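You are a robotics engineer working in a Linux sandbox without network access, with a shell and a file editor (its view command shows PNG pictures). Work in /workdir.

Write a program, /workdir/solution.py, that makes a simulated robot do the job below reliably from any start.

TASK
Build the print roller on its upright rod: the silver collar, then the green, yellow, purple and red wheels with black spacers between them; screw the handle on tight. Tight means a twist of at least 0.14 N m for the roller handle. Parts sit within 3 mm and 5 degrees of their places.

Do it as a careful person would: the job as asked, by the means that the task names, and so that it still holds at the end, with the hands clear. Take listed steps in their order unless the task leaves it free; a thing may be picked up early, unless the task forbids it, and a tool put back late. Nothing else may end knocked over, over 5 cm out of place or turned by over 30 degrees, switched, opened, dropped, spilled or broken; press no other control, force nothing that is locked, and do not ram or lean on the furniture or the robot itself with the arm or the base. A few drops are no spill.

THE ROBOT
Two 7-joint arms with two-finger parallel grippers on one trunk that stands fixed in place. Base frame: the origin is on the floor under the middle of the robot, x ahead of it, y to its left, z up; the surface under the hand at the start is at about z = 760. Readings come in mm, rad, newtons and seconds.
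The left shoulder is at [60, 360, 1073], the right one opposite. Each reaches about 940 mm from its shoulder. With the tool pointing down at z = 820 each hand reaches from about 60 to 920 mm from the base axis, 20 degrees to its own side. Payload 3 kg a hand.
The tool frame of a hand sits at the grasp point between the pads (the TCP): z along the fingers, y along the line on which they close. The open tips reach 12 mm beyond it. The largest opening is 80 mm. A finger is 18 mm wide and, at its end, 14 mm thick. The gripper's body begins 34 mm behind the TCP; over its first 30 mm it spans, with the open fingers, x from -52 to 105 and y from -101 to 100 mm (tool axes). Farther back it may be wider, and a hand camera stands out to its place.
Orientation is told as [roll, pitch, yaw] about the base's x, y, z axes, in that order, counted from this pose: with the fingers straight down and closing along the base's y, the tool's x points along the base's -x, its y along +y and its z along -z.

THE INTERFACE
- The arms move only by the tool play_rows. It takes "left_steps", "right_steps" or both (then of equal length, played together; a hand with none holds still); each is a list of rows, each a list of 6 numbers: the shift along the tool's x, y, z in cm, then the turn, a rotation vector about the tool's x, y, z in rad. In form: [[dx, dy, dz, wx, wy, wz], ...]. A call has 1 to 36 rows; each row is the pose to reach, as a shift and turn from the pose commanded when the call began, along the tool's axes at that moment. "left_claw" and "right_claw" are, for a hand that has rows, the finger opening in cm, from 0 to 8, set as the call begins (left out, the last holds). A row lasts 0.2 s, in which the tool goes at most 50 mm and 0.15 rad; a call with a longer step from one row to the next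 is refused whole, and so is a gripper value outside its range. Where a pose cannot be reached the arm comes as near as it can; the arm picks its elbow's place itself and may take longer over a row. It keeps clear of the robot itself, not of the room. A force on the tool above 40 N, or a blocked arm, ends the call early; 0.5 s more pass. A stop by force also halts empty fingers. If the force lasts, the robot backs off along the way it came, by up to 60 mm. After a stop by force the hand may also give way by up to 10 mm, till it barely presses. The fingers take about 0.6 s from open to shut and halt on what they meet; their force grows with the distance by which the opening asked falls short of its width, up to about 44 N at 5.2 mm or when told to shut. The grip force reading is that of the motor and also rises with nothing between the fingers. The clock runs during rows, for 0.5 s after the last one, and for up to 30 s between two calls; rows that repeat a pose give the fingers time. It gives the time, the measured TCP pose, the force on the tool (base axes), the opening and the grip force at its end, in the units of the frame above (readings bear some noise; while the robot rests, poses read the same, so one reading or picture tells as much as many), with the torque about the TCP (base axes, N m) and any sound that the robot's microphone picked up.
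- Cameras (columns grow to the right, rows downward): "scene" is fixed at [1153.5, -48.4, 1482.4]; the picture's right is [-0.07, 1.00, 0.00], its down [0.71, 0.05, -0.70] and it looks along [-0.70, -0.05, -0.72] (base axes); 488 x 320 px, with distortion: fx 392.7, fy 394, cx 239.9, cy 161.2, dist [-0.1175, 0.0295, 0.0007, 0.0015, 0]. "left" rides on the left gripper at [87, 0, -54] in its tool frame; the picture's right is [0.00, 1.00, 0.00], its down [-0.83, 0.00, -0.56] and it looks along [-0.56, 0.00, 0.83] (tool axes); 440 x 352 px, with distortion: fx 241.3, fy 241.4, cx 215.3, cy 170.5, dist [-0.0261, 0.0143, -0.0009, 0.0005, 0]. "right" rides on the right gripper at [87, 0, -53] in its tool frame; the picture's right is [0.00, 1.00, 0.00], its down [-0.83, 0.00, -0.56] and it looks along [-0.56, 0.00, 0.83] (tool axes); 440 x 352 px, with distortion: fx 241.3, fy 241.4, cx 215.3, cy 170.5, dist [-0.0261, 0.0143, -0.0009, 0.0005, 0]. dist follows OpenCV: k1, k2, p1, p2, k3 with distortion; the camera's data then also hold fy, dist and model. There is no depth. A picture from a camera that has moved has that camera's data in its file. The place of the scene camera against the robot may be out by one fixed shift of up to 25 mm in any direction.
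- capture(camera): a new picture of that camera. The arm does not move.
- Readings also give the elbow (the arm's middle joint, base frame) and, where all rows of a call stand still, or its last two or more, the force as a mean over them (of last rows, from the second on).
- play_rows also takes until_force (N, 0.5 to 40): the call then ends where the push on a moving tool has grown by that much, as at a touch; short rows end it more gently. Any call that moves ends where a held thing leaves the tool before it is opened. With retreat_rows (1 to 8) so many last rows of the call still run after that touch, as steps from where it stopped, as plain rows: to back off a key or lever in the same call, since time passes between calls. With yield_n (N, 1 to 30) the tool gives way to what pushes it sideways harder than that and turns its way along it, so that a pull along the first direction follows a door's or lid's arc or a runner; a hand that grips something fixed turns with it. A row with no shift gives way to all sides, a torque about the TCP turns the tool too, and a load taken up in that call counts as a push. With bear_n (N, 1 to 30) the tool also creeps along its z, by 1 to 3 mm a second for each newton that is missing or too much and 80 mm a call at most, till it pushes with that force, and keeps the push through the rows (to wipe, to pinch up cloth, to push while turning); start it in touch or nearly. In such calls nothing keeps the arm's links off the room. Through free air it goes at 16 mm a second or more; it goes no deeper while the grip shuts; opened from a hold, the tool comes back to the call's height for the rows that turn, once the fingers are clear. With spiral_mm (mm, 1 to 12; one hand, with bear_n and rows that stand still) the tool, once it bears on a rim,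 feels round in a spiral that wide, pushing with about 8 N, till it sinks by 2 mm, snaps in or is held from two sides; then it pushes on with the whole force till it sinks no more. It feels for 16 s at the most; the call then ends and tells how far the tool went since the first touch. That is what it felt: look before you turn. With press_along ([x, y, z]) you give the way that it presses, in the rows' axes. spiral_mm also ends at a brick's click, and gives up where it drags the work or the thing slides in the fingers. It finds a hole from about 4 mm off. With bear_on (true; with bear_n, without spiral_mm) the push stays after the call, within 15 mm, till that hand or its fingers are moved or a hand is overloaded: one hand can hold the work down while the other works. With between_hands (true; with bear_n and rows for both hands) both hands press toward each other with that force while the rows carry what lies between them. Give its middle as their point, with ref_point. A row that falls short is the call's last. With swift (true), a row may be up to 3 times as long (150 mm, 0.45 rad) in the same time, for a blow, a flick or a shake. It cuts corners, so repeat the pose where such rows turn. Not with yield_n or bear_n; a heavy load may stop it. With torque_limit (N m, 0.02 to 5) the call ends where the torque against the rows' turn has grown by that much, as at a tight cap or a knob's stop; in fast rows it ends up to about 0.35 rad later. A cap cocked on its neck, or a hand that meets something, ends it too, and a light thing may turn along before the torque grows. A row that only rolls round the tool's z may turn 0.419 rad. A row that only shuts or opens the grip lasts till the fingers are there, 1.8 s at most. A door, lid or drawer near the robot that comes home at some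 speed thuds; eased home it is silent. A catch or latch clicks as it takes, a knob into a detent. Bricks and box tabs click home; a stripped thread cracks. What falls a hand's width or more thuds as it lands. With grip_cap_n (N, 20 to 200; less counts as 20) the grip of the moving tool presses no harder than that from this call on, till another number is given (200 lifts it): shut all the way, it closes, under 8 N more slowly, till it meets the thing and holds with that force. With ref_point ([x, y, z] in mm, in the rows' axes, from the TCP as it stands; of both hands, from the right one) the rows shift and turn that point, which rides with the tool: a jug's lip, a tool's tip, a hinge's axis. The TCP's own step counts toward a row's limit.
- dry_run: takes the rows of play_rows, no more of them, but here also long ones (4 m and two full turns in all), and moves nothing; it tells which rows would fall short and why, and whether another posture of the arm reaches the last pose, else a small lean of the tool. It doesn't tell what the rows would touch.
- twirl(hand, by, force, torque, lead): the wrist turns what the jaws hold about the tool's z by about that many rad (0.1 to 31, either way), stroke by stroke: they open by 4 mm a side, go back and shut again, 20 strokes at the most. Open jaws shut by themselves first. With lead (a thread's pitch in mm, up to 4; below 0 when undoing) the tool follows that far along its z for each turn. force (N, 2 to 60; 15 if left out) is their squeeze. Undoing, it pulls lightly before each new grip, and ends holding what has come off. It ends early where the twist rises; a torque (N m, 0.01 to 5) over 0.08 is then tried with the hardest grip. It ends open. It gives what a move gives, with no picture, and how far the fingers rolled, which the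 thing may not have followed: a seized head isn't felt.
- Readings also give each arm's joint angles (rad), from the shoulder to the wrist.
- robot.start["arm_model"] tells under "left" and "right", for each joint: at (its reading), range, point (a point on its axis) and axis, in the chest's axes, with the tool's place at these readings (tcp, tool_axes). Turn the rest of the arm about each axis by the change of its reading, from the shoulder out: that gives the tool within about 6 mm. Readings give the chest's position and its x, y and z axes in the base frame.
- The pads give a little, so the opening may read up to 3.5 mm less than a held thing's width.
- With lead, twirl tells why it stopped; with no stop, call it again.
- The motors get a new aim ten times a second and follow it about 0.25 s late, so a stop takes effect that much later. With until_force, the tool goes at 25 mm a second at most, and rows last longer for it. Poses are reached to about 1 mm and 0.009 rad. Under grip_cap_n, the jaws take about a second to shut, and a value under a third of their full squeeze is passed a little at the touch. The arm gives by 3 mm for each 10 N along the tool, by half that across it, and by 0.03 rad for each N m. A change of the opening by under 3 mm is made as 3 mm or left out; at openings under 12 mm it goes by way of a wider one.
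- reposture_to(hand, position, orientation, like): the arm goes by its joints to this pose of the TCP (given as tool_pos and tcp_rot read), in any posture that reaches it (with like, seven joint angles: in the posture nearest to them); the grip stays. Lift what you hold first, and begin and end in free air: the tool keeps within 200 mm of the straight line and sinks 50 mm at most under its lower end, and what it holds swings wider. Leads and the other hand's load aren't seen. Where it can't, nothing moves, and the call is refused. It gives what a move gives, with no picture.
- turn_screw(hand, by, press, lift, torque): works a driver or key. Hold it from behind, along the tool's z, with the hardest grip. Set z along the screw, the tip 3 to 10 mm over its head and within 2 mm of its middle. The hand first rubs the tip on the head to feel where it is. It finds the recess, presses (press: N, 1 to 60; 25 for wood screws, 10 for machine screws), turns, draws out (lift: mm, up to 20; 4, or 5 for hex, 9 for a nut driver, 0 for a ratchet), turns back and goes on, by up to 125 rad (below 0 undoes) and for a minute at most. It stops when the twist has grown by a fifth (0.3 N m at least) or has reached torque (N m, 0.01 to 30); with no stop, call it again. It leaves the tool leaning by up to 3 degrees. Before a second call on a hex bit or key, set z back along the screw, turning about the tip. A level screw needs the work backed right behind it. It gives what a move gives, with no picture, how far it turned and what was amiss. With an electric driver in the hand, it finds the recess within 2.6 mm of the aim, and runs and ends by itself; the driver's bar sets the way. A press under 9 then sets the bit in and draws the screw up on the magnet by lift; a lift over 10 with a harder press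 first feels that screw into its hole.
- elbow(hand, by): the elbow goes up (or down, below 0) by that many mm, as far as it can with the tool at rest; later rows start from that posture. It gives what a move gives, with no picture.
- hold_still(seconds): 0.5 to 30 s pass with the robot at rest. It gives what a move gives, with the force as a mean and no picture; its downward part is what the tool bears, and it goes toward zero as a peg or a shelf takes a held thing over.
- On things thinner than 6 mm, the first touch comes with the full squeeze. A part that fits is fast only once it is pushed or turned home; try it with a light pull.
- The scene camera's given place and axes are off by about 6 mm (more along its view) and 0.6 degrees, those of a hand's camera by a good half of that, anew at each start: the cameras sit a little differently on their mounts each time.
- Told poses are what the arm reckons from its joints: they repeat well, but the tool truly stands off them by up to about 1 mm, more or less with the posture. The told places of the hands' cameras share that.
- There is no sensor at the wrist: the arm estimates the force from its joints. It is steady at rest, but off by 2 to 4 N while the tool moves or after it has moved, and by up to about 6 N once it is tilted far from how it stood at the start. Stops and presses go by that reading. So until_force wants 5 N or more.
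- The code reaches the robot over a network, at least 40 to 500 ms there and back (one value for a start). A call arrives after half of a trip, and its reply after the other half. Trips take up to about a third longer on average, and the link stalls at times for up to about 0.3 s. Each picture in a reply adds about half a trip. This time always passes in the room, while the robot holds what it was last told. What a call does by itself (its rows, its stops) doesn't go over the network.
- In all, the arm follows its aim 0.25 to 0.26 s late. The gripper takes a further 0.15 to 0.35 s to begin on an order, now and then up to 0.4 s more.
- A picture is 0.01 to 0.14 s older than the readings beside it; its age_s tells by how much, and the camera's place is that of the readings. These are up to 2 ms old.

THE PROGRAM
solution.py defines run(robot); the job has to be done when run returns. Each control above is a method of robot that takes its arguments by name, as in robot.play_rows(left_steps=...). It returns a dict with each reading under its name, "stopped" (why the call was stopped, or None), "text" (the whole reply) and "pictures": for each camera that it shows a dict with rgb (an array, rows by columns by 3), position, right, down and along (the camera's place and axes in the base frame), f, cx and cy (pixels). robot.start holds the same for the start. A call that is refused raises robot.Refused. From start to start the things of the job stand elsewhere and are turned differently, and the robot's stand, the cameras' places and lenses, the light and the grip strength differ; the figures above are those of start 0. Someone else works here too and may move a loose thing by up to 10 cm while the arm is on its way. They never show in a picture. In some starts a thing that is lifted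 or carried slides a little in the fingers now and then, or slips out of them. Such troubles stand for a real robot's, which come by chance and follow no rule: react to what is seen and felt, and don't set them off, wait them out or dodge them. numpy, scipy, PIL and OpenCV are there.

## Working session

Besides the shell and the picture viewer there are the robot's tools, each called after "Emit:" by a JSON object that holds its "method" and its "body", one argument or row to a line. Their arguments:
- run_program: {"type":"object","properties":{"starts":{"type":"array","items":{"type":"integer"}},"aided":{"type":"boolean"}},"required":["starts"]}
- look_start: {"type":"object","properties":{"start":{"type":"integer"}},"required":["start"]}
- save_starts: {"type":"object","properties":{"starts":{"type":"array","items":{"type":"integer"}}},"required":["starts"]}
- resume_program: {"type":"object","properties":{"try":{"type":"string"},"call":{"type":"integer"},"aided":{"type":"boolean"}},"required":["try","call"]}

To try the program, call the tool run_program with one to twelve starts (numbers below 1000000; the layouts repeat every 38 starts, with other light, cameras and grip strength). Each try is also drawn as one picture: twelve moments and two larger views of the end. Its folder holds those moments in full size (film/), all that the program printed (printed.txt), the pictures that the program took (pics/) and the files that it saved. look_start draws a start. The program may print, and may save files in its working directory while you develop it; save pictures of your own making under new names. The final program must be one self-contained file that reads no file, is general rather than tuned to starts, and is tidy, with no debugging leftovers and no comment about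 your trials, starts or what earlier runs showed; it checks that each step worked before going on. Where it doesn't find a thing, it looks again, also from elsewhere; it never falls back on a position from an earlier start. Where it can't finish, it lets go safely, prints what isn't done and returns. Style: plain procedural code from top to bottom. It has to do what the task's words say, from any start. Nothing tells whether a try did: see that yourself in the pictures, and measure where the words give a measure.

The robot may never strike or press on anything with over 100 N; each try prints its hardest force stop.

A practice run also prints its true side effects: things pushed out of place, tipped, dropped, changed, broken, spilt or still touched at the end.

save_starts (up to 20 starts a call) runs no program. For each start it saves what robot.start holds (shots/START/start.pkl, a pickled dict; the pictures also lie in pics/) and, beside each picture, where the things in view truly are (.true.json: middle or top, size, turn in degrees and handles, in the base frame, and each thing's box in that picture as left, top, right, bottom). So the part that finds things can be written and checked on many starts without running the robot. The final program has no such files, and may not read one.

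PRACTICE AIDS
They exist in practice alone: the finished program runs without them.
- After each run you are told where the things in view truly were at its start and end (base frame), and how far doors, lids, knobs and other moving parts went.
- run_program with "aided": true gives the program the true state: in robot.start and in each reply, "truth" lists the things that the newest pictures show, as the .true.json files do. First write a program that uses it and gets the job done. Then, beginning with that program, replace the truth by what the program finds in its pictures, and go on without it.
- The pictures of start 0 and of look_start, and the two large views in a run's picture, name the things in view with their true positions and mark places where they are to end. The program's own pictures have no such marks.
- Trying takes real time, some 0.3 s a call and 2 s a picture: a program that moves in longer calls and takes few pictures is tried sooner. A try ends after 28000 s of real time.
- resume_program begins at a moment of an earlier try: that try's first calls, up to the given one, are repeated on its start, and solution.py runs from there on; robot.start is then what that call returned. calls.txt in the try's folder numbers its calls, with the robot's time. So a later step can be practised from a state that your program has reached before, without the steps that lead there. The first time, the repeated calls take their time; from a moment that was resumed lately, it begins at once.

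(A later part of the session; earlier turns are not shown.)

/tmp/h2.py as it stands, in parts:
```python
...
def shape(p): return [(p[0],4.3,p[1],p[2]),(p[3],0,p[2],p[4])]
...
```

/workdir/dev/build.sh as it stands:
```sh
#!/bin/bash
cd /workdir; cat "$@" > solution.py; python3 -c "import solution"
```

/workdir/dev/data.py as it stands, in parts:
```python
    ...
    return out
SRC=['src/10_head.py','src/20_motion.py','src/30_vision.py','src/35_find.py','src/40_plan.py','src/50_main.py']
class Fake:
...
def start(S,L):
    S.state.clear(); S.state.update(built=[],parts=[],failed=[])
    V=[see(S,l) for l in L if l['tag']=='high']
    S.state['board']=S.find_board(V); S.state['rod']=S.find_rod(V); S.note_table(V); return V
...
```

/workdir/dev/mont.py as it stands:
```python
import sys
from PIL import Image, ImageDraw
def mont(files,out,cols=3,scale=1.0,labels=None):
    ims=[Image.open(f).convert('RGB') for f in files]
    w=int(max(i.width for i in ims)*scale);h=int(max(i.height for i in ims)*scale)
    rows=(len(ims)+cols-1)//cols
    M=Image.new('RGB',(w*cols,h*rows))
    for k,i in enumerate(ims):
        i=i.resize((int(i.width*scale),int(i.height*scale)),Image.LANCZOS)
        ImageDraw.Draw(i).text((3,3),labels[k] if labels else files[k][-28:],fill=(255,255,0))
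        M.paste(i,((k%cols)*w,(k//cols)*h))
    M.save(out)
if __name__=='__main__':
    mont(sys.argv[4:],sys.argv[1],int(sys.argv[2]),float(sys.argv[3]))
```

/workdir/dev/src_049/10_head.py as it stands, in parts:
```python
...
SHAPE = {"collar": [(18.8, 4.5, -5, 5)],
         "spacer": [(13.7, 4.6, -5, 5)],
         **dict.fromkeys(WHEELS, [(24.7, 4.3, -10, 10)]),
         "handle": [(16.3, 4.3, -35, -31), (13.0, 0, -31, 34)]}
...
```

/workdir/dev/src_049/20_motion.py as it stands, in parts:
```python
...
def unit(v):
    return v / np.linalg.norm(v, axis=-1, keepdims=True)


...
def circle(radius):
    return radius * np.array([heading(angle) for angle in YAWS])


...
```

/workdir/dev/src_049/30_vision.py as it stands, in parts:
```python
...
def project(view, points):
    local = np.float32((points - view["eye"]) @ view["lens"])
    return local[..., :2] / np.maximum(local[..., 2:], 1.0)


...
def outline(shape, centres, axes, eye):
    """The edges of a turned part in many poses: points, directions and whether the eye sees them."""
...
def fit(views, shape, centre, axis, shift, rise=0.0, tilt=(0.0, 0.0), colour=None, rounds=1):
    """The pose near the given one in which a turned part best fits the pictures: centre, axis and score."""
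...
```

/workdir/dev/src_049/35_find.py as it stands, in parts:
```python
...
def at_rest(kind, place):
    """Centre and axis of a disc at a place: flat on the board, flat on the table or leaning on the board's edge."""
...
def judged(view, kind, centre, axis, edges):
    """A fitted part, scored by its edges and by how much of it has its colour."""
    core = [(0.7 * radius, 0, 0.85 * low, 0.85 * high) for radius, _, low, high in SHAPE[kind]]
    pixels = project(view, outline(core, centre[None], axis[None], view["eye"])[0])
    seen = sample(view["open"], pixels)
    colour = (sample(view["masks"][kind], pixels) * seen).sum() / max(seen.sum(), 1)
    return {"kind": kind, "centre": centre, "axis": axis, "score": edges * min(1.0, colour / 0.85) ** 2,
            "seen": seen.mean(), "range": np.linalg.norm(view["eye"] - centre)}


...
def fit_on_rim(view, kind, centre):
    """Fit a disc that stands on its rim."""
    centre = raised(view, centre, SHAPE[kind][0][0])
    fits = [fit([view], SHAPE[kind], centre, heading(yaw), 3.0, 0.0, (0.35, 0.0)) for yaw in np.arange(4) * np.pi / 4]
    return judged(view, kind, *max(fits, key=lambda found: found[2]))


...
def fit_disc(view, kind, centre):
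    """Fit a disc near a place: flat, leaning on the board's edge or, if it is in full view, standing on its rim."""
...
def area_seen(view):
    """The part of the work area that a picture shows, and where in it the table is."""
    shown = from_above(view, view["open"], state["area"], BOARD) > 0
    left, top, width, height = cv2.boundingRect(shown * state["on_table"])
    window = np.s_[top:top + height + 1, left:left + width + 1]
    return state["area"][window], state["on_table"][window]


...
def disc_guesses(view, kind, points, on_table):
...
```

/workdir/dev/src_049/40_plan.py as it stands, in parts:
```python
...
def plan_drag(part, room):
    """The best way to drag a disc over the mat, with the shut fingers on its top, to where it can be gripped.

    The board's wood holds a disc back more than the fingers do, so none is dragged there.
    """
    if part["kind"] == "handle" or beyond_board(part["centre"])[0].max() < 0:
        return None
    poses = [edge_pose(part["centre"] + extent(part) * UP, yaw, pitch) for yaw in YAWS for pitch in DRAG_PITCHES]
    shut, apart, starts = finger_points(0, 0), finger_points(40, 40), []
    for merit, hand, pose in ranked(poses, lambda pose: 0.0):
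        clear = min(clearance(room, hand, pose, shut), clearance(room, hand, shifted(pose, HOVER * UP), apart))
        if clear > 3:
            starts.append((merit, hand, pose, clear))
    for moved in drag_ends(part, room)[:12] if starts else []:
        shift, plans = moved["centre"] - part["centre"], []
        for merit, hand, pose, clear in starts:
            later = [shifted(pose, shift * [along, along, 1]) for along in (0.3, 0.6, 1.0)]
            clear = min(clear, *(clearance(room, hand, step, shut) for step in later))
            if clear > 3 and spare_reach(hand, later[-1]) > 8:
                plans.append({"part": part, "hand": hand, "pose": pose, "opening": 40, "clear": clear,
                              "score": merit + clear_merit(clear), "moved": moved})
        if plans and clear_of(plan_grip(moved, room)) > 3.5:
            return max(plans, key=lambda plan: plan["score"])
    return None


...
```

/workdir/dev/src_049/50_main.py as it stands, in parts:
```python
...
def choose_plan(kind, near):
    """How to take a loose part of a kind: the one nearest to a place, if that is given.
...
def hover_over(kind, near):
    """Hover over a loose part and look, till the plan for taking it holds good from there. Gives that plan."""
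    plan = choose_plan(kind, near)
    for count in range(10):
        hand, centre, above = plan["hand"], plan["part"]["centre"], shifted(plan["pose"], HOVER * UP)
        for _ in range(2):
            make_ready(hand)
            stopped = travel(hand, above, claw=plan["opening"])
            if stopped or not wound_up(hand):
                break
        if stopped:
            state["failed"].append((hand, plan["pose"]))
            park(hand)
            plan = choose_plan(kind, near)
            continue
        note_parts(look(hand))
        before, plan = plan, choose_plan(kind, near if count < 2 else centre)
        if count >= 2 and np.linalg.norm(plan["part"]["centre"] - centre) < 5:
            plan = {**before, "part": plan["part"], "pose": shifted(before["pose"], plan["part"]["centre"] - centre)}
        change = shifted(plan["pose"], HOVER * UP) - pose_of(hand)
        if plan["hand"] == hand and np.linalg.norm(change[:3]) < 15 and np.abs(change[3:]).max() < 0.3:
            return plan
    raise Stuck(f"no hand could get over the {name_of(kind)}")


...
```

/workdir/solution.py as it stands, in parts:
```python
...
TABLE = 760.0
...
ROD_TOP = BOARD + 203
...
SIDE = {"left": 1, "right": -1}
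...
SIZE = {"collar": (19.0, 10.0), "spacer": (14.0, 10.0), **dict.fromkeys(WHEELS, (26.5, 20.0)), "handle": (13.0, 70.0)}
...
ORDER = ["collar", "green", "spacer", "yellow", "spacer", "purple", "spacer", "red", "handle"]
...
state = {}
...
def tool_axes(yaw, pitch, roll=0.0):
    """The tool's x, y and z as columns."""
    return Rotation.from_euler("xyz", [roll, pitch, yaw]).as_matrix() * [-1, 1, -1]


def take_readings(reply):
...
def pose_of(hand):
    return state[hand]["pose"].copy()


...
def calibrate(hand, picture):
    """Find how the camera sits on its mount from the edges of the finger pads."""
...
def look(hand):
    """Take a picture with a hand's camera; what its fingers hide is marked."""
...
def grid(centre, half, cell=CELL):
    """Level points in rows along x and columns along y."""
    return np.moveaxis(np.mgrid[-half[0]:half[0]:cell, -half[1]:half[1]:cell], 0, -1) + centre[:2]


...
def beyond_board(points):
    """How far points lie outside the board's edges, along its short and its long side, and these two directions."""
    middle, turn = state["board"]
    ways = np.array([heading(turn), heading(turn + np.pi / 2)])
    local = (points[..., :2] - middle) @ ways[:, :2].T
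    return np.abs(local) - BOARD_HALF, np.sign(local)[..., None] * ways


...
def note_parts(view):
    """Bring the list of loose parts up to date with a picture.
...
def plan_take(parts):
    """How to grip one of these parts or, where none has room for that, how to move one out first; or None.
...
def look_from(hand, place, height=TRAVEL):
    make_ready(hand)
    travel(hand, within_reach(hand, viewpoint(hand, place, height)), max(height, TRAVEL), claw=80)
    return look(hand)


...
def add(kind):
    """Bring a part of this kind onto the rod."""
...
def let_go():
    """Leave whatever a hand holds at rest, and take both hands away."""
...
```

View /tmp/m.png

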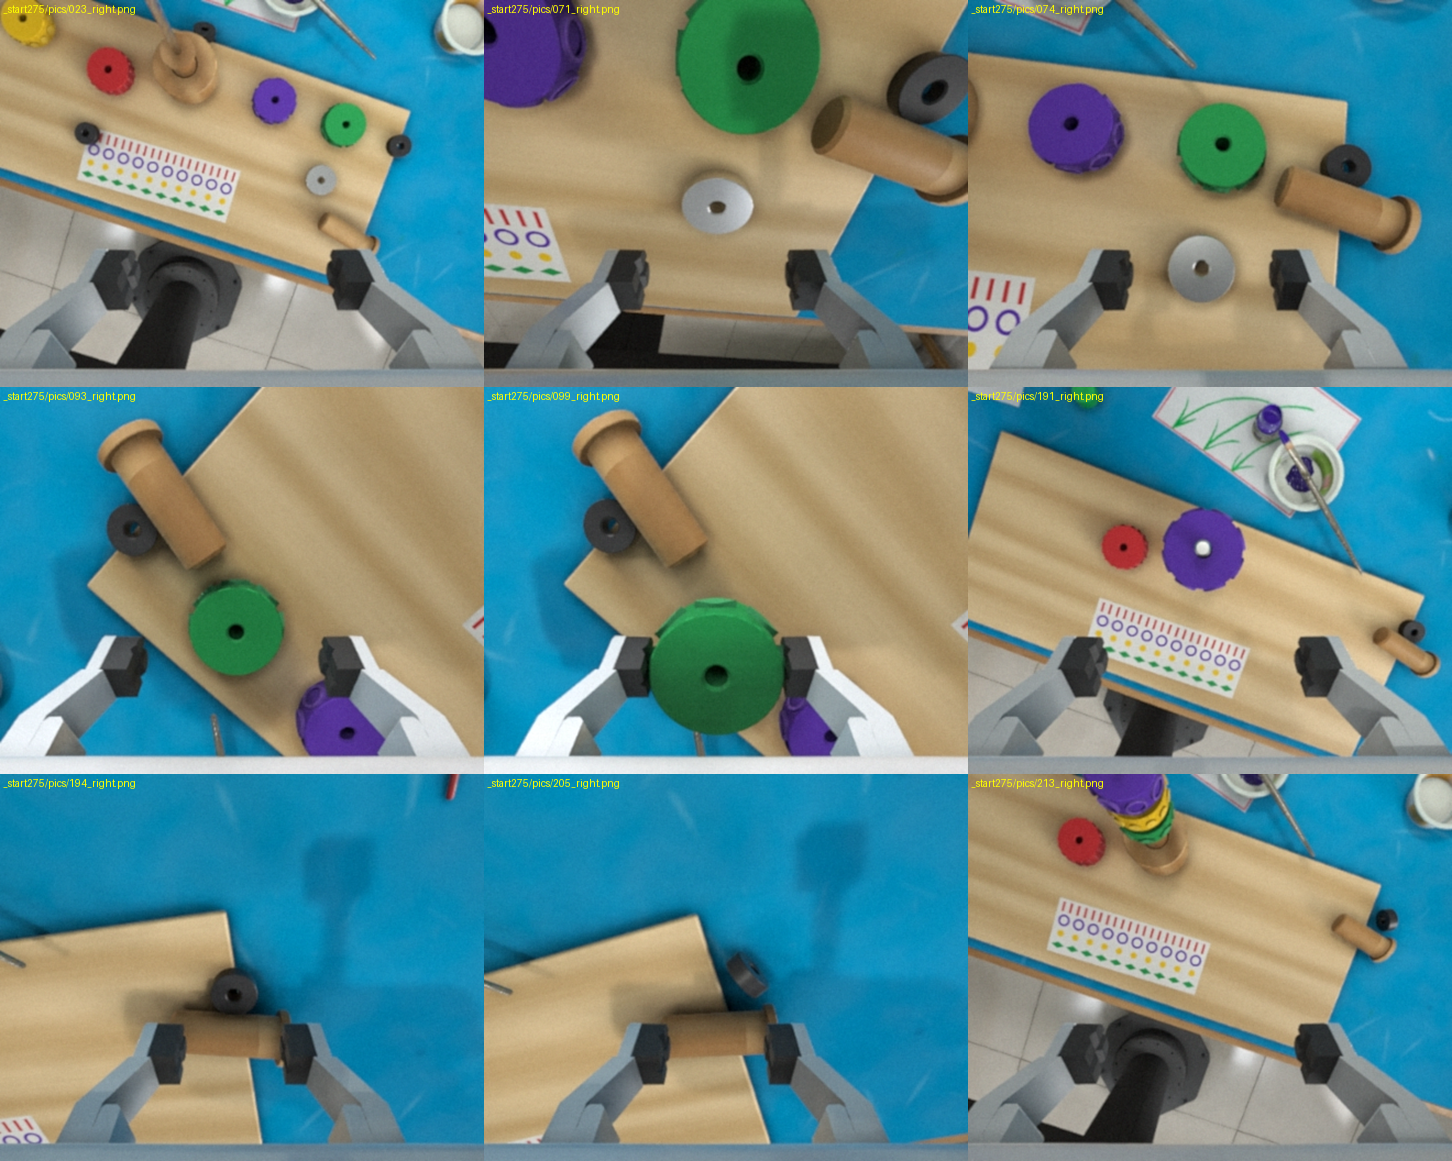

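```bash
cd /workdir; cat > dev/replay.py <<'EOF'
import sys, json, numpy as np, cv2, time, importlib
from PIL import Image
sys.path.insert(0,'/workdir')
import solution as S
from solution import *
def setup(board,rod,built,turn=0.0):
    state.clear()
    state.update(built=built,parts=[],failed=[],chest=[0,0,1073.1],arms={h:{"point":[np.array([60.0,SIDE[h]*360.0,0.0])]} for h in SIDE})
    state["board"]=np.array(board,float),turn; state["rod"]=np.array([*rod,ROD_TOP],float)
    state["area"]=grid(state["board"][0]+[50,0],(240,540))
    state["on_table"]=np.ones(state["area"].shape[:2],np.uint8)
    state["clutter"]=np.zeros((*state["on_table"].shape,3),np.float32)
    for h in SIDE: state[h]=dict(pose=np.r_[480,SIDE[h]*450,1082,-SIDE[h]*2.69,.52],axes=tool_axes(-SIDE[h]*2.69,.52),gap=80.,mount=np.zeros(3))
class R:
    def __init__(s,p): s.p=p
    def capture(s,camera): return {"pictures":{camera:s.p}}
def load(path,gap=80.):
    hand='left' if 'left' in path else 'right'
    p=json.load(open(path+'.json')); p={k:(np.array(v,float) if isinstance(v,list) else v) for k,v in p.items()}
    p['rgb']=np.array(Image.open(path+'.png').convert('RGB'))
    C=np.array([[0,1,0],[-0.83,0,-0.56],[-0.56,0,0.83]]); C/=np.linalg.norm(C,axis=1,keepdims=True)
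    axes=np.array([p['right'],p['down'],p['along']]).T@C
    tcp=p['position']-axes@[87,0,-53.5]
    yaw=np.arctan2(-axes[0,1],axes[1,1]); pitch=np.arctan2(axes[2,0],-axes[2,2])
    state[hand].update(pose=np.r_[tcp,yaw,pitch],axes=axes,gap=gap)
    state['robot']=R(p)
    return hand,p
def show(parts): return ' | '.join('%s %.2f %s ax%s seen%.2f'%(p['kind'],p['score'],np.round(p['centre'],1),np.round(p['axis'],2),p.get('seen',1)) for p in parts)
EOF
cat > /tmp/a.py <<'EOF'
import sys; sys.path.insert(0,'/workdir/dev')
from replay import *
P='/workdir/runs/049_start275/pics/'
setup([575,50],[645,50],ORDER[:6])
h,p=load(P+'023_right'); print(calibrate(h,p),state[h]['mount'])
for n,g in (('023_right',80),('191_right',80),('194_right',40),('205_right',40),('213_right',80),('216_right',48),('224_right',80),('227_right',48),('235_right',80),('238_right',48)):
    h,p=load(P+n,g); v=look(h); note_parts(v)
    print(n,np.round(pose_of(h),2),show([p for p in state['parts'] if p['kind']!='red']))
    sp=[p for p in state['parts'] if p['kind']=='spacer']
    if sp:
        pl=plan_take(sp[:1]); print('    beyond',beyond_board(sp[0]['centre'])[0].max().round(1),'plan',pl and {k:(np.round(v,2) if isinstance(v,(np.ndarray,float)) else v) for k,v in pl.items() if k not in('part','moved')}, pl and 'moved' in pl and pl['moved']['centre'])
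EOF
python3 /tmp/a.py; P=runs/049_start275/pics; python3 dev/mont.py /tmp/m.png 3 1.1 $P/216_right.png $P/227_right.png $P/238_right.png $P/249_right.png $P/281_right.png $P/303_right.png
```

```text
0.8585020599752072 [ 0.06722317  1.78494185 -9.36674172]
023_right [ 5.12460e+02 -5.50600e+01  1.01292e+03 -2.82000e+00  5.20000e-01] spacer 0.70 [536.7 148.4 774. ] ax[0. 0. 1.] seen1.00 | spacer 0.70 [ 647.1 -228.   773.9] ax[0. 0. 1.] seen1.00 | handle 0.41 [ 519.2 -198.8  783.6] ax[ 0.26  0.97 -0.06] seen0.59
    beyond -79.7 plan {'hand': 'left', 'pose': array([ 5.3665e+02,  1.4841e+02,  7.8508e+02, -3.2800e+00,  5.2000e-01]), 'opening': np.float64(48.0), 'clear': np.float64(14.31), 'score': np.float64(39.28)} False
191_right [ 6.0043e+02  3.3110e+01  9.9948e+02 -2.7700e+00  5.2000e-01] spacer 0.76 [ 646.9 -228.8  773.9] ax[0. 0. 1.] seen1.00 | handle 0.62 [ 620.4 -222.8  782.5] ax[ 0.23  0.97 -0.06] seen1.00
    beyond -1.2 plan None None
194_right [ 6.5075e+02 -2.3008e+02  8.3810e+02  3.0100e+00  2.0000e-01] spacer 0.69 [ 644.9 -229.4  774.1] ax[0. 0. 1.] seen1.00 | handle 0.42 [ 619.4 -223.5  782.1] ax[-0.24 -0.97 -0.05] seen0.75
    beyond -0.6 plan None None
205_right [ 6.5102e+02 -2.3173e+02  8.3849e+02  2.8700e+00  2.1000e-01] handle 0.48 [ 620.  -227.5  782. ] ax[ 0.15  0.99 -0.06] seen0.55
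213_right [ 5.10010e+02 -5.45900e+01  1.01269e+03 -2.81000e+00  5.20000e-01] spacer 0.63 [ 653.5 -249.5  773.7] ax[-0.37  0.93  0.  ] seen1.00 | handle 0.62 [ 622.3 -222.8  782.7] ax[ 0.21  0.98 -0.05] seen1.00
    beyond 19.5 plan {'hand': 'right', 'pose': array([ 6.5978e+02, -2.5034e+02,  8.0131e+02,  3.0000e+00,  2.1000e-01]), 'opening': 40, 'clear': np.float64(12.39), 'score': np.float64(20.02)} [ 661.89571262 -329.02481772  765.        ]
216_right [ 6.6012e+02 -2.5081e+02  8.4592e+02  3.0000e+00  2.0000e-01] handle 0.50 [ 621.2 -223.3  782.1] ax[ 0.12  0.99 -0.08] seen0.78
224_right [ 5.09630e+02 -5.52000e+01  1.01254e+03 -2.80000e+00  5.20000e-01] spacer 0.66 [ 653.8 -249.1  773.7] ax[-0.52  0.85  0.  ] seen1.00 | handle 0.63 [ 622.1 -222.6  782.8] ax[ 0.18  0.98 -0.04] seen1.00
    beyond 19.1 plan {'hand': 'right', 'pose': array([ 6.6009e+02, -2.4998e+02,  8.0131e+02,  3.0000e+00,  2.1000e-01]), 'opening': 40, 'clear': np.float64(12.39), 'score': np.float64(20.02)} [ 662.20789552 -328.66600711  765.        ]
227_right [ 6.5817e+02 -2.4981e+02  8.4536e+02  3.1400e+00  2.0000e-01] handle 0.50 [ 621.8 -224.4  783.9] ax[-0.2  -0.98 -0.04] seen0.54 | spacer 0.25 [ 653.8 -249.1  773.7] ax[-0.52  0.85  0.  ] seen1.00
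    beyond 19.1 plan {'hand': 'right', 'pose': array([ 6.6009e+02, -2.4998e+02,  8.0131e+02,  3.0000e+00,  2.1000e-01]), 'opening': 40, 'clear': np.float64(12.39), 'score': np.float64(23.02)} [ 662.20789552 -328.66600711  765.        ]
235_right [ 5.10390e+02 -5.56500e+01  1.01221e+03 -2.81000e+00  5.20000e-01] handle 0.62 [ 621.7 -223.5  782.9] ax[ 0.21  0.98 -0.05] seen1.00 | spacer 0.62 [ 653.8 -249.5  773.7] ax[-0.42  0.91  0.  ] seen1.00
    beyond 19.5 plan {'hand': 'right', 'pose': array([ 6.6008e+02, -2.5034e+02,  8.0131e+02,  3.0000e+00,  2.1000e-01]), 'opening': 40, 'clear': np.float64(12.79), 'score': np.float64(20.21)} [ 662.19310971 -329.02404727  765.        ]
238_right [ 6.5957e+02 -2.4945e+02  8.4793e+02 -3.1400e+00  2.1000e-01] handle 0.51 [ 620.8 -222.   782.6] ax[ 0.19  0.98 -0.04] seen0.83
```

View /tmp/m.png

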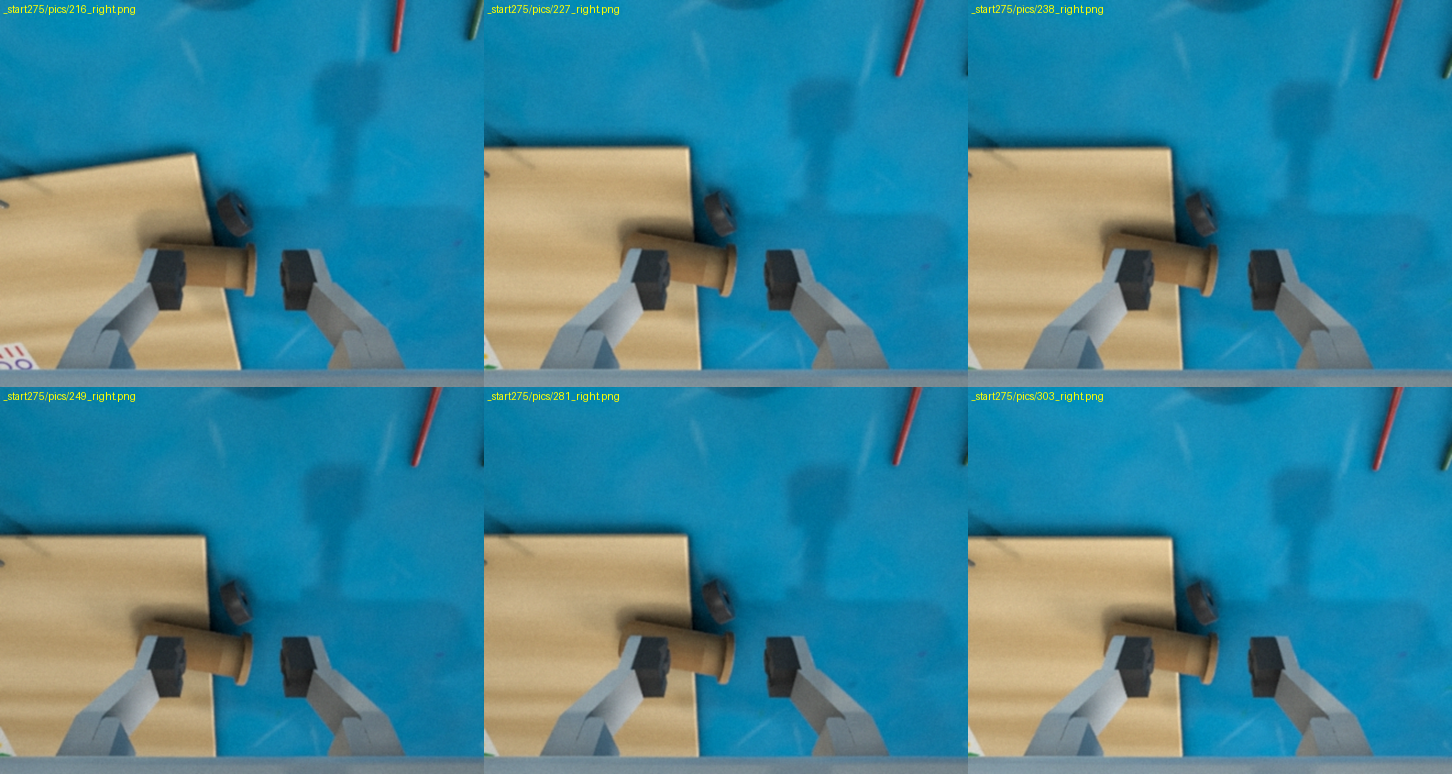

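```bash
cd /workdir; cat > /tmp/b.py <<'EOF'
import sys; sys.path.insert(0,'/workdir/dev')
from replay import *
P='/workdir/runs/049_start275/pics/'
setup([575,50],[645,50],ORDER[:6])
h,p=load(P+'023_right'); print(calibrate(h,p),state[h]['mount'])
c=np.array([653.5,-249.5,773.7]); ax=unit(np.array([-0.45,0.89,0]))
tiles=[]
for n,g in (('205_right',40),('213_right',80),('216_right',40),('227_right',40),('238_right',40),('249_right',40),('281_right',40),('303_right',40)):
    h,p=load(P+n,g); v=look(h)
    G=disc_guesses(v,'spacer',*area_seen(v))
    print(n,'guesses',[np.round(g[0]) for g in G])
    f=fit([v],SHAPE['spacer'],c,ax,2.0,0.0,(0.2,0.0),rounds=2)
    print('   direct edges %.2f'%f[2],show([judged(v,'spacer',*f)]))
    print('   rim   ',show([fit_on_rim(v,'spacer',c)]))
    c0=fit([v],SHAPE['spacer'],*at_rest('spacer',c),3.0)[0]
    print('   rim from flat',np.round(c0),show([fit_on_rim(v,'spacer',c0)]))
    print('   disc  ',show([fit_disc(v,'spacer',c)]))
    px=project(v,c[None])[0].astype(int); w=np.s_[max(px[1]-40,0):px[1]+40,px[0]-40:px[0]+40]
    im=(v['rgb']*255).astype(np.uint8).copy(); pts,_,seen=outline(SHAPE['spacer'],f[0][None],f[1][None],v['eye'])
    big=cv2.resize(im[w],None,fx=3,fy=3,interpolation=cv2.INTER_CUBIC)
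    for q in project(v,pts[0][seen[0]]): cv2.circle(big,(int((q[0]-px[0]+40+.5)*3),int((q[1]-px[1]+40+.5)*3)),1,(255,0,0),-1)
    m=cv2.resize((v['masks']['spacer'][w]*255).astype(np.uint8),None,fx=3,fy=3)
    tiles.append(np.vstack([big,np.dstack([m]*3)]))
Image.fromarray(np.hstack(tiles[:6])).save('/tmp/m.png')
EOF
python3 /tmp/b.py
```

```text
0.8585020599752072 [ 0.06722317  1.78494185 -9.36674172]
205_right guesses []
   direct edges 0.72 spacer 0.29 [ 651.6 -250.5  773.7] ax[-0.47  0.88  0.  ] seen1.00
   rim    spacer 0.29 [ 651.5 -250.6  773.7] ax[-0.48  0.88  0.  ] seen1.00
   rim from flat [ 647. -248.  765.] spacer 0.29 [ 651.5 -250.5  773.7] ax[-0.48  0.88  0.  ] seen1.00
   disc   spacer 0.09 [ 647.8 -246.5  769.2] ax[ 0.04 -0.3   0.95] seen1.00
213_right guesses [array([ 655., -250.,  769.]), array([422.,  40., 769.]), array([421., -78., 769.]), array([408., -86., 769.]), array([424., -64., 769.])]
   direct edges 0.74 spacer 0.72 [ 654.1 -249.6  773.7] ax[-0.43  0.9   0.  ] seen1.00
   rim    spacer 0.72 [ 654.1 -249.5  773.7] ax[-0.44  0.9   0.  ] seen1.00
   rim from flat [ 655. -250.  765.] spacer 0.64 [ 653.5 -249.5  773.7] ax[-0.36  0.93  0.  ] seen1.00
   disc   spacer 0.64 [ 653.5 -249.5  773.7] ax[-0.37  0.93  0.  ] seen1.00
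216_right guesses [array([ 652., -250.,  769.]), array([ 636., -241.,  769.])]
   direct edges 0.75 spacer 0.29 [ 652.6 -249.9  773.7] ax[-0.46  0.89  0.  ] seen1.00
   rim    spacer 0.28 [ 652.6 -249.9  773.7] ax[-0.46  0.89  0.  ] seen1.00
   rim from flat [ 647. -246.  765.] spacer 0.28 [ 652.4 -250.   773.7] ax[-0.47  0.88  0.  ] seen1.00
   disc   spacer 0.15 [ 648.6 -245.5  769.5] ax[ 0.01 -0.34  0.94] seen1.00
227_right guesses []
   direct edges 0.71 spacer 0.29 [ 651.3 -251.2  773.7] ax[-0.47  0.88  0.  ] seen1.00
   rim    spacer 0.29 [ 651.2 -251.2  773.7] ax[-0.48  0.87  0.  ] seen1.00
   rim from flat [ 647. -249.  765.] spacer 0.29 [ 651.2 -251.2  773.7] ax[-0.48  0.87  0.  ] seen1.00
   disc   spacer 0.08 [ 646.1 -248.9  765.1] ax[0. 0. 1.] seen1.00
238_right guesses []
   direct edges 0.72 spacer 0.29 [ 651.7 -249.8  773.7] ax[-0.48  0.88  0.  ] seen1.00
   rim    spacer 0.29 [ 651.6 -249.8  773.7] ax[-0.49  0.87  0.  ] seen1.00
   rim from flat [ 650. -250.  765.] spacer 0.29 [ 651.6 -249.8  773.7] ax[-0.49  0.87  0.  ] seen1.00
   disc   spacer 0.13 [ 648.6 -249.7  765.1] ax[0. 0. 1.] seen1.00
249_right guesses []
   direct edges 0.72 spacer 0.30 [ 652.4 -250.   773.7] ax[-0.48  0.87  0.  ] seen1.00
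   rim    spacer 0.30 [ 652.3 -250.   773.7] ax[-0.49  0.87  0.  ] seen1.00
   rim from flat [ 648. -249.  765.] spacer 0.30 [ 651.7 -250.4  773.7] ax[-0.48  0.88  0.  ] seen1.00
   disc   spacer 0.10 [ 648.1 -249.   765. ] ax[0. 0. 1.] seen1.00
281_right guesses []
   direct edges 0.72 spacer 0.29 [ 652.4 -250.1  773.7] ax[-0.49  0.87  0.  ] seen1.00
   rim    spacer 0.29 [ 652.4 -250.1  773.7] ax[-0.5   0.87  0.  ] seen1.00
   rim from flat [ 648. -248.  765.] spacer 0.29 [ 652.3 -250.1  773.7] ax[-0.5   0.87  0.  ] seen1.00
   disc   spacer 0.09 [ 647.2 -247.8  765.1] ax[0. 0. 1.] seen1.00
303_right guesses []
   direct edges 0.72 spacer 0.29 [ 651.6 -250.3  773.7] ax[-0.47  0.88  0.  ] seen1.00
   rim    spacer 0.29 [ 651.5 -250.3  773.7] ax[-0.48  0.88  0.  ] seen1.00
   rim from flat [ 647. -245.  765.] spacer 0.28 [ 651.5 -250.3  773.7] ax[-0.48  0.88  0.  ] seen1.00
   disc   spacer 0.07 [ 647.5 -246.2  769.5] ax[ 0.01 -0.33  0.94] seen1.00
```

View /tmp/m.png

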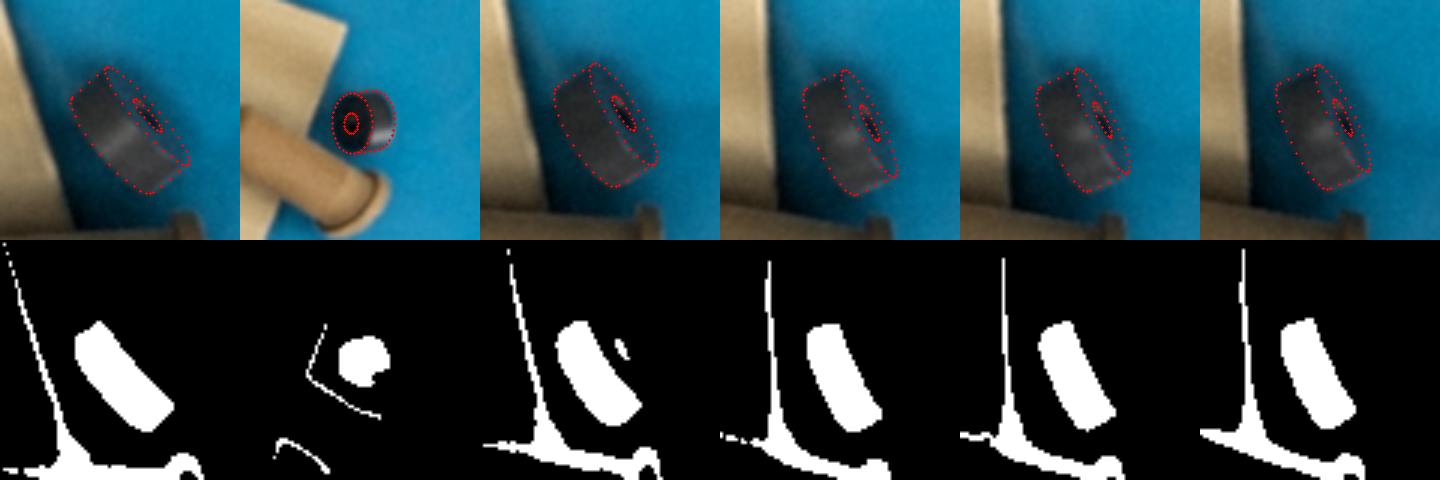

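```bash
cd /workdir; python3 - <<'EOF'
import re
def sub(f,a,b):
    s=open(f).read(); assert s.count(a)==1,(f,a,s.count(a)); open(f,'w').write(s.replace(a,b))
sub('src/35_find.py','''    """A fitted part, scored by its edges and by how much of it has its colour."""
''','''    """A fitted part, scored by its edges and by how much of it has its colour; an upright face mirrors the mat."""
''')
sub('src/35_find.py','''    return {"kind": kind, "centre": centre, "axis": axis, "score": edges * min(1.0, colour / 0.85) ** 2,
''','''    enough = 0.58 if kind != "handle" and axis[2] < 0.3 else 0.85
    return {"kind": kind, "centre": centre, "axis": axis, "score": edges * min(1.0, colour / enough) ** 2,
''')
sub('src/40_plan.py','''    The board's wood holds a disc back more than the fingers do, so none is dragged there.
    """
    if part["kind"] == "handle" or beyond_board(part["centre"])[0].max() < 0:
''','''    It has to lie flat on the mat: the board's wood holds a disc back more than the fingers do.
    """
    if part["kind"] == "handle" or part["centre"][2] > TABLE + SIZE[part["kind"]][1] / 2 + 4:
''')
sub('src/50_main.py','''    """Hover over a loose part and look, till the plan for taking it holds good from there. Gives that plan."""
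    plan = choose_plan(kind, near)
    for count in range(10):
''','''    """Hover over a loose part and look, till the plan for taking it holds good from there. Gives that plan.

    A part that is made out only from higher up, but at the same place each time, is taken as seen from there.
    """
    plan, unmoved = choose_plan(kind, near), 0
    for count in range(10):
''')
sub('src/50_main.py','''            continue
        note_parts(look(hand))
        before, plan = plan, choose_plan(kind, near if count < 2 else centre)
        if count >= 2 and np.linalg.norm(plan["part"]["centre"] - centre) < 5:
''','''            continue
        if unmoved > 3:
            return plan
        note_parts(look(hand))
        before, plan = plan, choose_plan(kind, near if count < 2 else centre)
        unmoved = unmoved + 1 if np.linalg.norm(plan["part"]["centre"] - centre) < 5 else 0
        if count >= 2 and unmoved:
''')
EOF
dev/build.sh src/*.py; awk 'length>120' solution.py; python3 /tmp/a.py 2>&1 | cut -c1-330; cat dev/det.py; ls runs/*/log.pkl | wc -l; nproc
```

```text
0.8585020599752072 [ 0.06722317  1.78494185 -9.36674172]
023_right [ 5.12460e+02 -5.50600e+01  1.01292e+03 -2.82000e+00  5.20000e-01] spacer 0.70 [536.7 148.4 774. ] ax[0. 0. 1.] seen1.00 | spacer 0.70 [ 647.1 -228.   773.9] ax[0. 0. 1.] seen1.00 | handle 0.41 [ 519.2 -198.8  783.6] ax[ 0.26  0.97 -0.06] seen0.59
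    beyond -79.7 plan {'hand': 'left', 'pose': array([ 5.3665e+02,  1.4841e+02,  7.8508e+02, -3.2800e+00,  5.2000e-01]), 'opening': np.float64(48.0), 'clear': np.float64(14.31), 'score': np.float64(39.28)} False
191_right [ 6.0043e+02  3.3110e+01  9.9948e+02 -2.7700e+00  5.2000e-01] spacer 0.76 [ 646.9 -228.8  773.9] ax[0. 0. 1.] seen1.00 | handle 0.62 [ 620.4 -222.8  782.5] ax[ 0.23  0.97 -0.06] seen1.00
    beyond -1.2 plan None None
194_right [ 6.5075e+02 -2.3008e+02  8.3810e+02  3.0100e+00  2.0000e-01] spacer 0.69 [ 644.9 -229.4  774.1] ax[0. 0. 1.] seen1.00 | handle 0.42 [ 619.4 -223.5  782.1] ax[-0.24 -0.97 -0.05] seen0.75
    beyond -0.6 plan None None
205_right [ 6.5102e+02 -2.3173e+02  8.3849e+02  2.8700e+00  2.1000e-01] handle 0.48 [ 620.  -227.5  782. ] ax[ 0.15  0.99 -0.06] seen0.55
213_right [ 5.10010e+02 -5.45900e+01  1.01269e+03 -2.81000e+00  5.20000e-01] spacer 0.70 [ 653.5 -249.5  773.7] ax[-0.37  0.93  0.  ] seen1.00 | handle 0.62 [ 622.3 -222.8  782.7] ax[ 0.21  0.98 -0.05] seen1.00
    beyond 19.5 plan None None
216_right [ 6.6012e+02 -2.5081e+02  8.4592e+02  3.0000e+00  2.0000e-01] spacer 0.60 [ 652.6 -249.9  773.7] ax[-0.46  0.89  0.  ] seen1.00 | handle 0.50 [ 621.2 -223.3  782.1] ax[ 0.12  0.99 -0.08] seen0.78
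    beyond 19.9 plan None None
224_right [ 5.09630e+02 -5.52000e+01  1.01254e+03 -2.80000e+00  5.20000e-01] spacer 0.71 [ 653.8 -249.1  773.7] ax[-0.52  0.85  0.  ] seen1.00 | handle 0.63 [ 622.1 -222.6  782.8] ax[ 0.18  0.98 -0.04] seen1.00
    beyond 19.1 plan {'hand': 'right', 'pose': array([ 656.52, -252.08,  782.2 ,    2.3 ,    0.  ]), 'opening': np.float64(48.0), 'clear': np.float64(1.8), 'score': np.float64(9.54)} False
227_right [ 6.5817e+02 -2.4981e+02  8.4536e+02  3.1400e+00  2.0000e-01] spacer 0.63 [ 651.1 -251.2  773.7] ax[-0.49  0.87  0.  ] seen1.00 | handle 0.50 [ 621.8 -224.4  783.9] ax[-0.2  -0.98 -0.04] seen0.54
    beyond 21.2 plan None None
235_right [ 5.10390e+02 -5.56500e+01  1.01221e+03 -2.81000e+00  5.20000e-01] spacer 0.72 [ 653.8 -249.5  773.7] ax[-0.42  0.91  0.  ] seen1.00 | handle 0.62 [ 621.7 -223.5  782.9] ax[ 0.21  0.98 -0.05] seen1.00
    beyond 19.5 plan None None
238_right [ 6.5957e+02 -2.4945e+02  8.4793e+02 -3.1400e+00  2.1000e-01] spacer 0.62 [ 651.6 -249.8  773.7] ax[-0.49  0.87  0.  ] seen1.00 | handle 0.51 [ 620.8 -222.   782.5] ax[ 0.19  0.98 -0.04] seen0.83
    beyond 19.8 plan {'hand': 'right', 'pose': array([ 654.3 , -252.77,  782.2 ,    2.3 ,    0.  ]), 'opening': np.float64(48.0), 'clear': np.float64(2.6), 'score': np.float64(11.28)} False
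import sys,time; sys.path.insert(0,'/workdir/dev')
from data import *
import cv2; cv2.setNumThreads(1)
from multiprocessing import Pool
S=load_code(*SRC); D=logs('016','017'); st0=pickle.load(open('/workdir/shots/0/start.pkl','rb'))
def job(s):
    L=D[s]; t0=time.time(); V=start(S,L); rod=rod_of(L); P=layout(L)
    S.state.update(arms=st0['arm_model'],chest=st0['chest position'])
    l=[l for l in L if l['tag']=='rod'][int(rod[1]<=0)]; ok=S.measure_rod(see(S,l),4.0)
    S.state['board']=(S.state['rod'][:2]-[70,0],S.state['board'][1])
    W=[see(S,l) for l in L if l['tag']=='low']; S.note_table(V+W)
    for v in W: S.note_parts(v)
    msg='%d rod %s %s'%(s,ok,(S.state['rod']-rod)[:2].round(1)); used=set()
    for p in S.state['parts']:
        e,j=min((np.linalg.norm((c-p['centre'])[:2]),j) for j,(k,c,t) in enumerate(P) if k==p['kind'])
        msg+=' %s%.2f/%s'%(p['kind'][0],p['score'],'%.0f'%e if e<9 else 'FALSE'); 
        if e<9: used.add(j)
    msg+=' missing %s t %.0f'%([P[j][0] for j in range(len(P)) if j not in used],time.time()-t0)
    pickle.dump({k:v for k,v in S.state.items() if k!='robot'},open('/tmp/state%d.pkl'%s,'wb'))
    im=(S.state['clutter']*225+30).astype(np.uint8); im[S.state['on_table']==0]=0; im[S.beyond_board(S.state['area'])[0].max(2)<0]=(150,110,60)
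    return msg+' t %.0f'%(time.time()-t0),im[::2,::2]
if __name__=='__main__':
    R=Pool(2).map(job,list(D))
    for m,_ in R: print(m)
    sheet([r[1] for r in R],'/tmp/m1.png',4,1,list(D))
162
2
```

```bash
cd /workdir; cp solution.py /tmp/new_sol.py; cat > dev/regress.py <<'EOF'
import sys,glob,pickle,time,numpy as np,cv2,importlib.util
cv2.setNumThreads(1)
def mod(p,n):
    sp=importlib.util.spec_from_file_location(n,p); m=importlib.util.module_from_spec(sp); sp.loader.exec_module(m); return m
S=mod('/tmp/new_sol.py','new')
class R:
    def __init__(s,p): s.p=p
    def capture(s,camera): return {"pictures":{camera:s.p}}
n=0
for f in sorted(glob.glob('/workdir/runs/0[34][0-9]_start*/log.pkl'),reverse=True)[:int(sys.argv[1])]:
    for i,l in enumerate(pickle.load(open(f,'rb'))):
        t=l['tag']
        if not (t.startswith('hover_over') or 'look_for' in t or 'choose_plan' in t or t.startswith('look_from<survey')): continue
        st=pickle.loads(l['state'])
        if st.get('rod') is None or not st.get('board'): continue
        S.state.clear(); S.state.update(st); S.state['robot']=R(l['pic'])
        S.state["area"]=S.grid(S.state["board"][0]+[50,0],(240,540))
        S.state["on_table"]=np.uint8(S.beyond_board(S.state['area'])[0].max(2)<250)*np.uint8(S.state['area'][...,0]>S.state['board'][0][0]-150)
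        S.state["clutter"]=np.zeros((*S.state["on_table"].shape,3),np.float32)
        old=list(S.state['parts']); S.note_parts(S.look(l['cam'])); n+=1
        for p in S.state['parts']:
            if p['kind']!='handle' and p['axis'][2]<0.3 and not any(p is o for o in old):
                T=[(t['name'],np.round(t['centre']).tolist(),t.get('tilt')) for t in (l['truth'] or []) if np.linalg.norm(np.array(t['centre'])-p['centre'])<30]
                print(f.split('/')[-2],i,t,p['kind'],'%.2f'%p['score'],np.round(p['centre']),'range %.0f'%p['range'],T,flush=True)
    print('..',f.split('/')[-2],n,flush=True)
EOF
nohup python3 dev/regress.py 45 > /tmp/regress.txt 2>&1 &
cat > dev/probe50.py <<'EOF'


def run(robot):
    state.clear()
    state.update(robot=robot, built=ORDER[:6], parts=[], failed=[], chest=robot.start["chest position"])
    state["arms"] = {h: {"point": [np.array([60.0, SIDE[h] * 360.0, 0.0])]} for h in SIDE}
    take_readings(robot.start)
    state["board"] = np.array([575.0, 50.0]), 0.0
    state["rod"] = np.array([645.0, 50.0, ROD_TOP])
    state["area"] = grid(state["board"][0] + [50, 0], (240, 540))
    state["on_table"] = np.uint8(state["area"][..., 0] > 445)
    state["clutter"] = np.zeros((*state["on_table"].shape, 3), np.float32)
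    note_parts(look_from("right", np.array([555.0, -40.0])))
    add("spacer"); state["built"].append("spacer")
    let_go()
EOF
dev/build.sh src/*.py dev/probe50.py dev/shim.py
```

```text
(no output)
```

Emit:
{"method": "resume_program", "body": {
  "try": "049_start275",
  "call": 176,
  "aided": true
}}

```text
start 275: the program ran to its end; ended at 462 s after 35 calls; force stops 0; side effects: none; picture: runs/050_start275/film.png
truly, at the start (base frame, mm): collar middle [573.0, -148.0, 774.0], turned -169.0 degrees; print wheel middle [645.0, -150.0, 779.0], turned -90.0 degrees; spacer ring middle [535.0, 149.0, 774.0], turned 22.0 degrees; print wheel middle [640.0, 250.0, 779.0], turned -90.0 degrees; spacer ring middle [645.0, -228.0, 774.0], turned 31.0 degrees; print wheel middle [645.0, -60.0, 779.0], turned -90.0 degrees; spacer ring middle [699.0, 48.0, 771.0], turned 150.0 degrees; print wheel middle [616.0, 139.0, 779.0], turned 34.0 degrees; roller handle middle [518.0, -200.0, 784.0], turned 77.0 degrees; roller rod middle [645.0, 50.0, 870.0], turned -90.0 degrees; bottle cap middle [770.0, 250.0, 766.0], turned -90.0 degrees; roller work board middle [575.0, 50.0, 782.0], turned -90.0 degrees; paint jar lid middle [840.0, 265.0, 765.0], turned -70.0 degrees; violet paint jar middle [805.0, 33.0, 779.0], turned -98.0 degrees; wide flat paintbrush middle [763.0, -70.0, 794.0], turned 65.0 degrees; paint jar lid middle [915.0, 235.0, 794.0], turned -80.0 degrees
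truly, at the end (base frame, mm): collar middle [645.0, 49.0, 844.0], turned -155.0 degrees; print wheel middle [645.0, 49.0, 859.0], turned 68.0 degrees; spacer ring middle [645.0, 50.0, 904.0], turned 16.0 degrees; print wheel middle [645.0, 50.0, 889.0], turned -103.0 degrees; spacer ring middle [645.0, 49.0, 934.0], turned 125.0 degrees; print wheel middle [645.0, 50.0, 919.0], turned -97.0 degrees; spacer ring middle [645.0, 49.0, 874.0], turned -115.0 degrees; print wheel middle [616.0, 139.0, 779.0], turned 34.0 degrees; roller handle middle [621.0, -222.0, 782.0], turned -12.0 degrees; sponge middle [780.0, -510.0, 776.0]; blank drawing sheet middle [795.0, 435.0, 760.0], its own corners [[714.0, 534.0, 760.0], [729.0, 325.0, 760.0], [876.0, 335.0, 760.0], [862.0, 545.0, 760.0]], 100% lying open
real 75 s, cpu 14 s, 7 pictures
```

```bash
cd /workdir; cp /tmp/new_sol.py solution.py; cat /tmp/regress.txt | grep -v '^\.\.' ; tail -1 /tmp/regress.txt; sed 's/ F \[.*gap/ gap/; s/ J \[[^]]*\]//' runs/050_start275/dbg.txt | cut -c1-200
```

```text
046_start121 2 look_from<survey spacer 0.61 [ 603. -214.  783.] range 404 [('spacer ring', [599.0, -222.0, 774.0], 0)]
044_start9 7 hover_over<take<clear_the_way spacer 0.68 [619. 113. 783.] range 168 [('print wheel', [616.0, 139.0, 779.0], 0)]
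044_start85 7 hover_over<take<clear_the_way collar 0.71 [629. 132. 788.] range 170 [('print wheel', [616.0, 139.0, 779.0], 0)]
043_start90 4 look_from<survey collar 0.53 [496.  17. 779.] range 476 []
043_start90 20 hover_over<take<add spacer 0.56 [532. 100. 783.] range 195 [('spacer ring', [527.0, 93.0, 774.0], 0)]
.. 043_start90 179
  #1 t402 r look_from [510.0, -55.4, 1013.0] [-0.0, 0.52, -2.81] gap 80.0  
 #2 pic0 right look_from
CAL right 0.86 [-0.2, 1.5, -9.4]
PARTS r0.83(617,139) s0.71(655,-249) h0.62(623,-223)
GRIP spacer right [657.25, -252.28, 782.2, 2.3, 0.0] clear 2.6 score 0.71 [-0.49, 0.87, 0.0] err [2.6, 0.7, -0.3] tilt 90
  #3 t410 r hover_over<take<add [657.5, -252.9, 826.2] [0.0, -0.0, 2.3] gap 48.0  
 #4 pic1 right hover_over<take<add
PARTS r0.83(617,139) s0.71(653,-250) h0.63(621,-222)
GRIP spacer right [655.2, -252.68, 782.2, 2.3, 0.0] clear 1.8 score 0.71 [-0.47, 0.88, 0.0] err [0.5, 0.3, -0.3] tilt 90
  #5 t416 r set_jaws<lower_to<pinch [657.3, -252.7, 826.4] [0.0, -0.0, 2.3] gap 38.0  
  #6 t417 r settle<lower_to<pinch [654.9, -252.0, 807.1] [0.0, -0.0, 2.3] gap 38.0  
  #7 t418 r slide<lower_to<pinch [655.7, -253.5, 782.6] [0.0, -0.0, 2.3] gap 38.0  
  #8 t420 r set_jaws<pinch<take [655.8, -253.4, 782.7] [0.0, -0.0, 2.3] gap 27.5  
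  #9 t421 r slide<pinch<take [654.6, -252.5, 821.5] [0.0, -0.0, 2.3] gap 27.5  
 #10 pic2 right pinch<take<add
HELD spacer True [-7.8, -0.6, 10.6] pitch 87 tilt 87 err [-1.2, 2.7, -2.1] tilt 90
REST [505.26, -101.17, 795.25, 3.43, 0.79]
  #11 t427 r go_over<set_down<add [506.1, -101.4, 896.8] [0.0, 0.79, -2.86] gap 26.5  
  #12 t428 r go_over<set_down<add [505.1, -100.4, 814.9] [-0.0, 0.78, -2.86] gap 26.5  
  #13 t430 r slide<set_down<add [505.3, -101.2, 792.5] [-0.0, 0.78, -2.86] gap 26.5 STOP stopped in row 5 (right hand): the force on the tool changed by as much as was asked; the commanded pose now li
  #14 t431 r set_jaws<withdraw<set_down [505.3, -101.1, 792.5] [-0.0, 0.78, -2.86] gap 48.5  
  #15 t432 r slide<withdraw<set_down [504.7, -101.4, 838.1] [-0.0, 0.78, -2.86] gap 48.5  
GRIP spacer right [506.96, -100.03, 789.19, 3.28, 0.75] clear 22.1 score 0.60 [1.0, 0.02, -0.06] err [-144.0, 149.0, -29.7] tilt 90
  #16 t436 r hover_over<take<add [507.6, -98.9, 834.4] [0.0, 0.76, -3.0] gap 48.5  
 #17 pic3 right hover_over<take<add
PARTS r0.83(617,139) s0.71(500,-104) h0.63(621,-222)
GRIP spacer right [500.04, -103.72, 785.14, 3.42, 0.52] clear 15.0 score 0.71 [0.0, 0.0, 1.0] err [-1.0, -0.7, 0.1] tilt 0
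  #18 t439 r settle<lower_to<pinch [499.5, -104.6, 809.8] [0.0, 0.52, -2.86] gap 48.5  
  #19 t440 r settle<lower_to<pinch [500.4, -104.3, 809.8] [-0.0, 0.52, -2.86] gap 48.5  
  #20 t441 r slide<lower_to<pinch [500.2, -102.9, 785.7] [-0.0, 0.52, -2.86] gap 48.5  
  #21 t443 r set_jaws<pinch<take [500.2, -102.9, 785.8] [-0.0, 0.52, -2.86] gap 26.5  
  #22 t444 r slide<pinch<take [499.7, -103.2, 825.6] [-0.0, 0.52, -2.87] gap 27.0  
 #23 pic4 right pinch<take<add
HELD spacer True [-5.5, -0.2, 10.4] pitch 30 tilt 0 err [0.0, 0.2, -0.1] tilt 0
  #24 t448 r put_on_rod<add [600.0, 32.7, 992.8] [0.01, 0.53, -2.77] gap 26.5  
 #25 pic5 right put_on_rod<add
ROD True [644.7, 49.3, 972.0] err [-0.3, -0.7, 0.0] tilt 0
HELD spacer True [-5.6, -0.3, 10.4] pitch 30 tilt 1 err [-0.7, 0.1, 0.0] tilt 1
  #26 t449 r put_on_rod<add [644.5, 49.1, 1001.0] [-0.0, 0.52, -2.78] gap 26.5  
  #27 t450 r settle<put_on_rod<add [644.4, 49.1, 994.9] [-0.0, 0.52, -2.78] gap 26.5  
  #28 t453 r slide<put_on_rod<add [644.4, 48.8, 946.7] [-0.0, 0.52, -2.78] gap 26.5  
  #29 t454 r set_jaws<withdraw<put_on_rod [644.6, 48.8, 946.6] [-0.0, 0.52, -2.78] gap 48.5  
  #30 t455 r slide<withdraw<put_on_rod [644.1, 49.2, 1011.6] [-0.0, 0.52, -2.78] gap 48.5  
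  #31 t457 r look_from<tops_the_stack<add [600.4, 30.8, 998.2] [-0.0, 0.53, -2.78] gap 80.0  
 #32 pic6 right look_from<tops_the_stack<add
TOP spacer ([645.7, 49.9, 935.4], 'err [0.7, 0.9, 1.4] tilt 0')
  #33 t458 r set_jaws<withdraw<let_go [600.5, 31.0, 998.3] [-0.0, 0.52, -2.78] gap 80.0  
  #34 t459 r slide<withdraw<let_go [599.8, 32.2, 1043.2] [-0.0, 0.52, -2.78] gap 80.0  
  #35 t462 r get_aside<park<let_go [482.2, -451.4, 1083.5] [0.0, 0.52, 2.7] gap 80.0  
```

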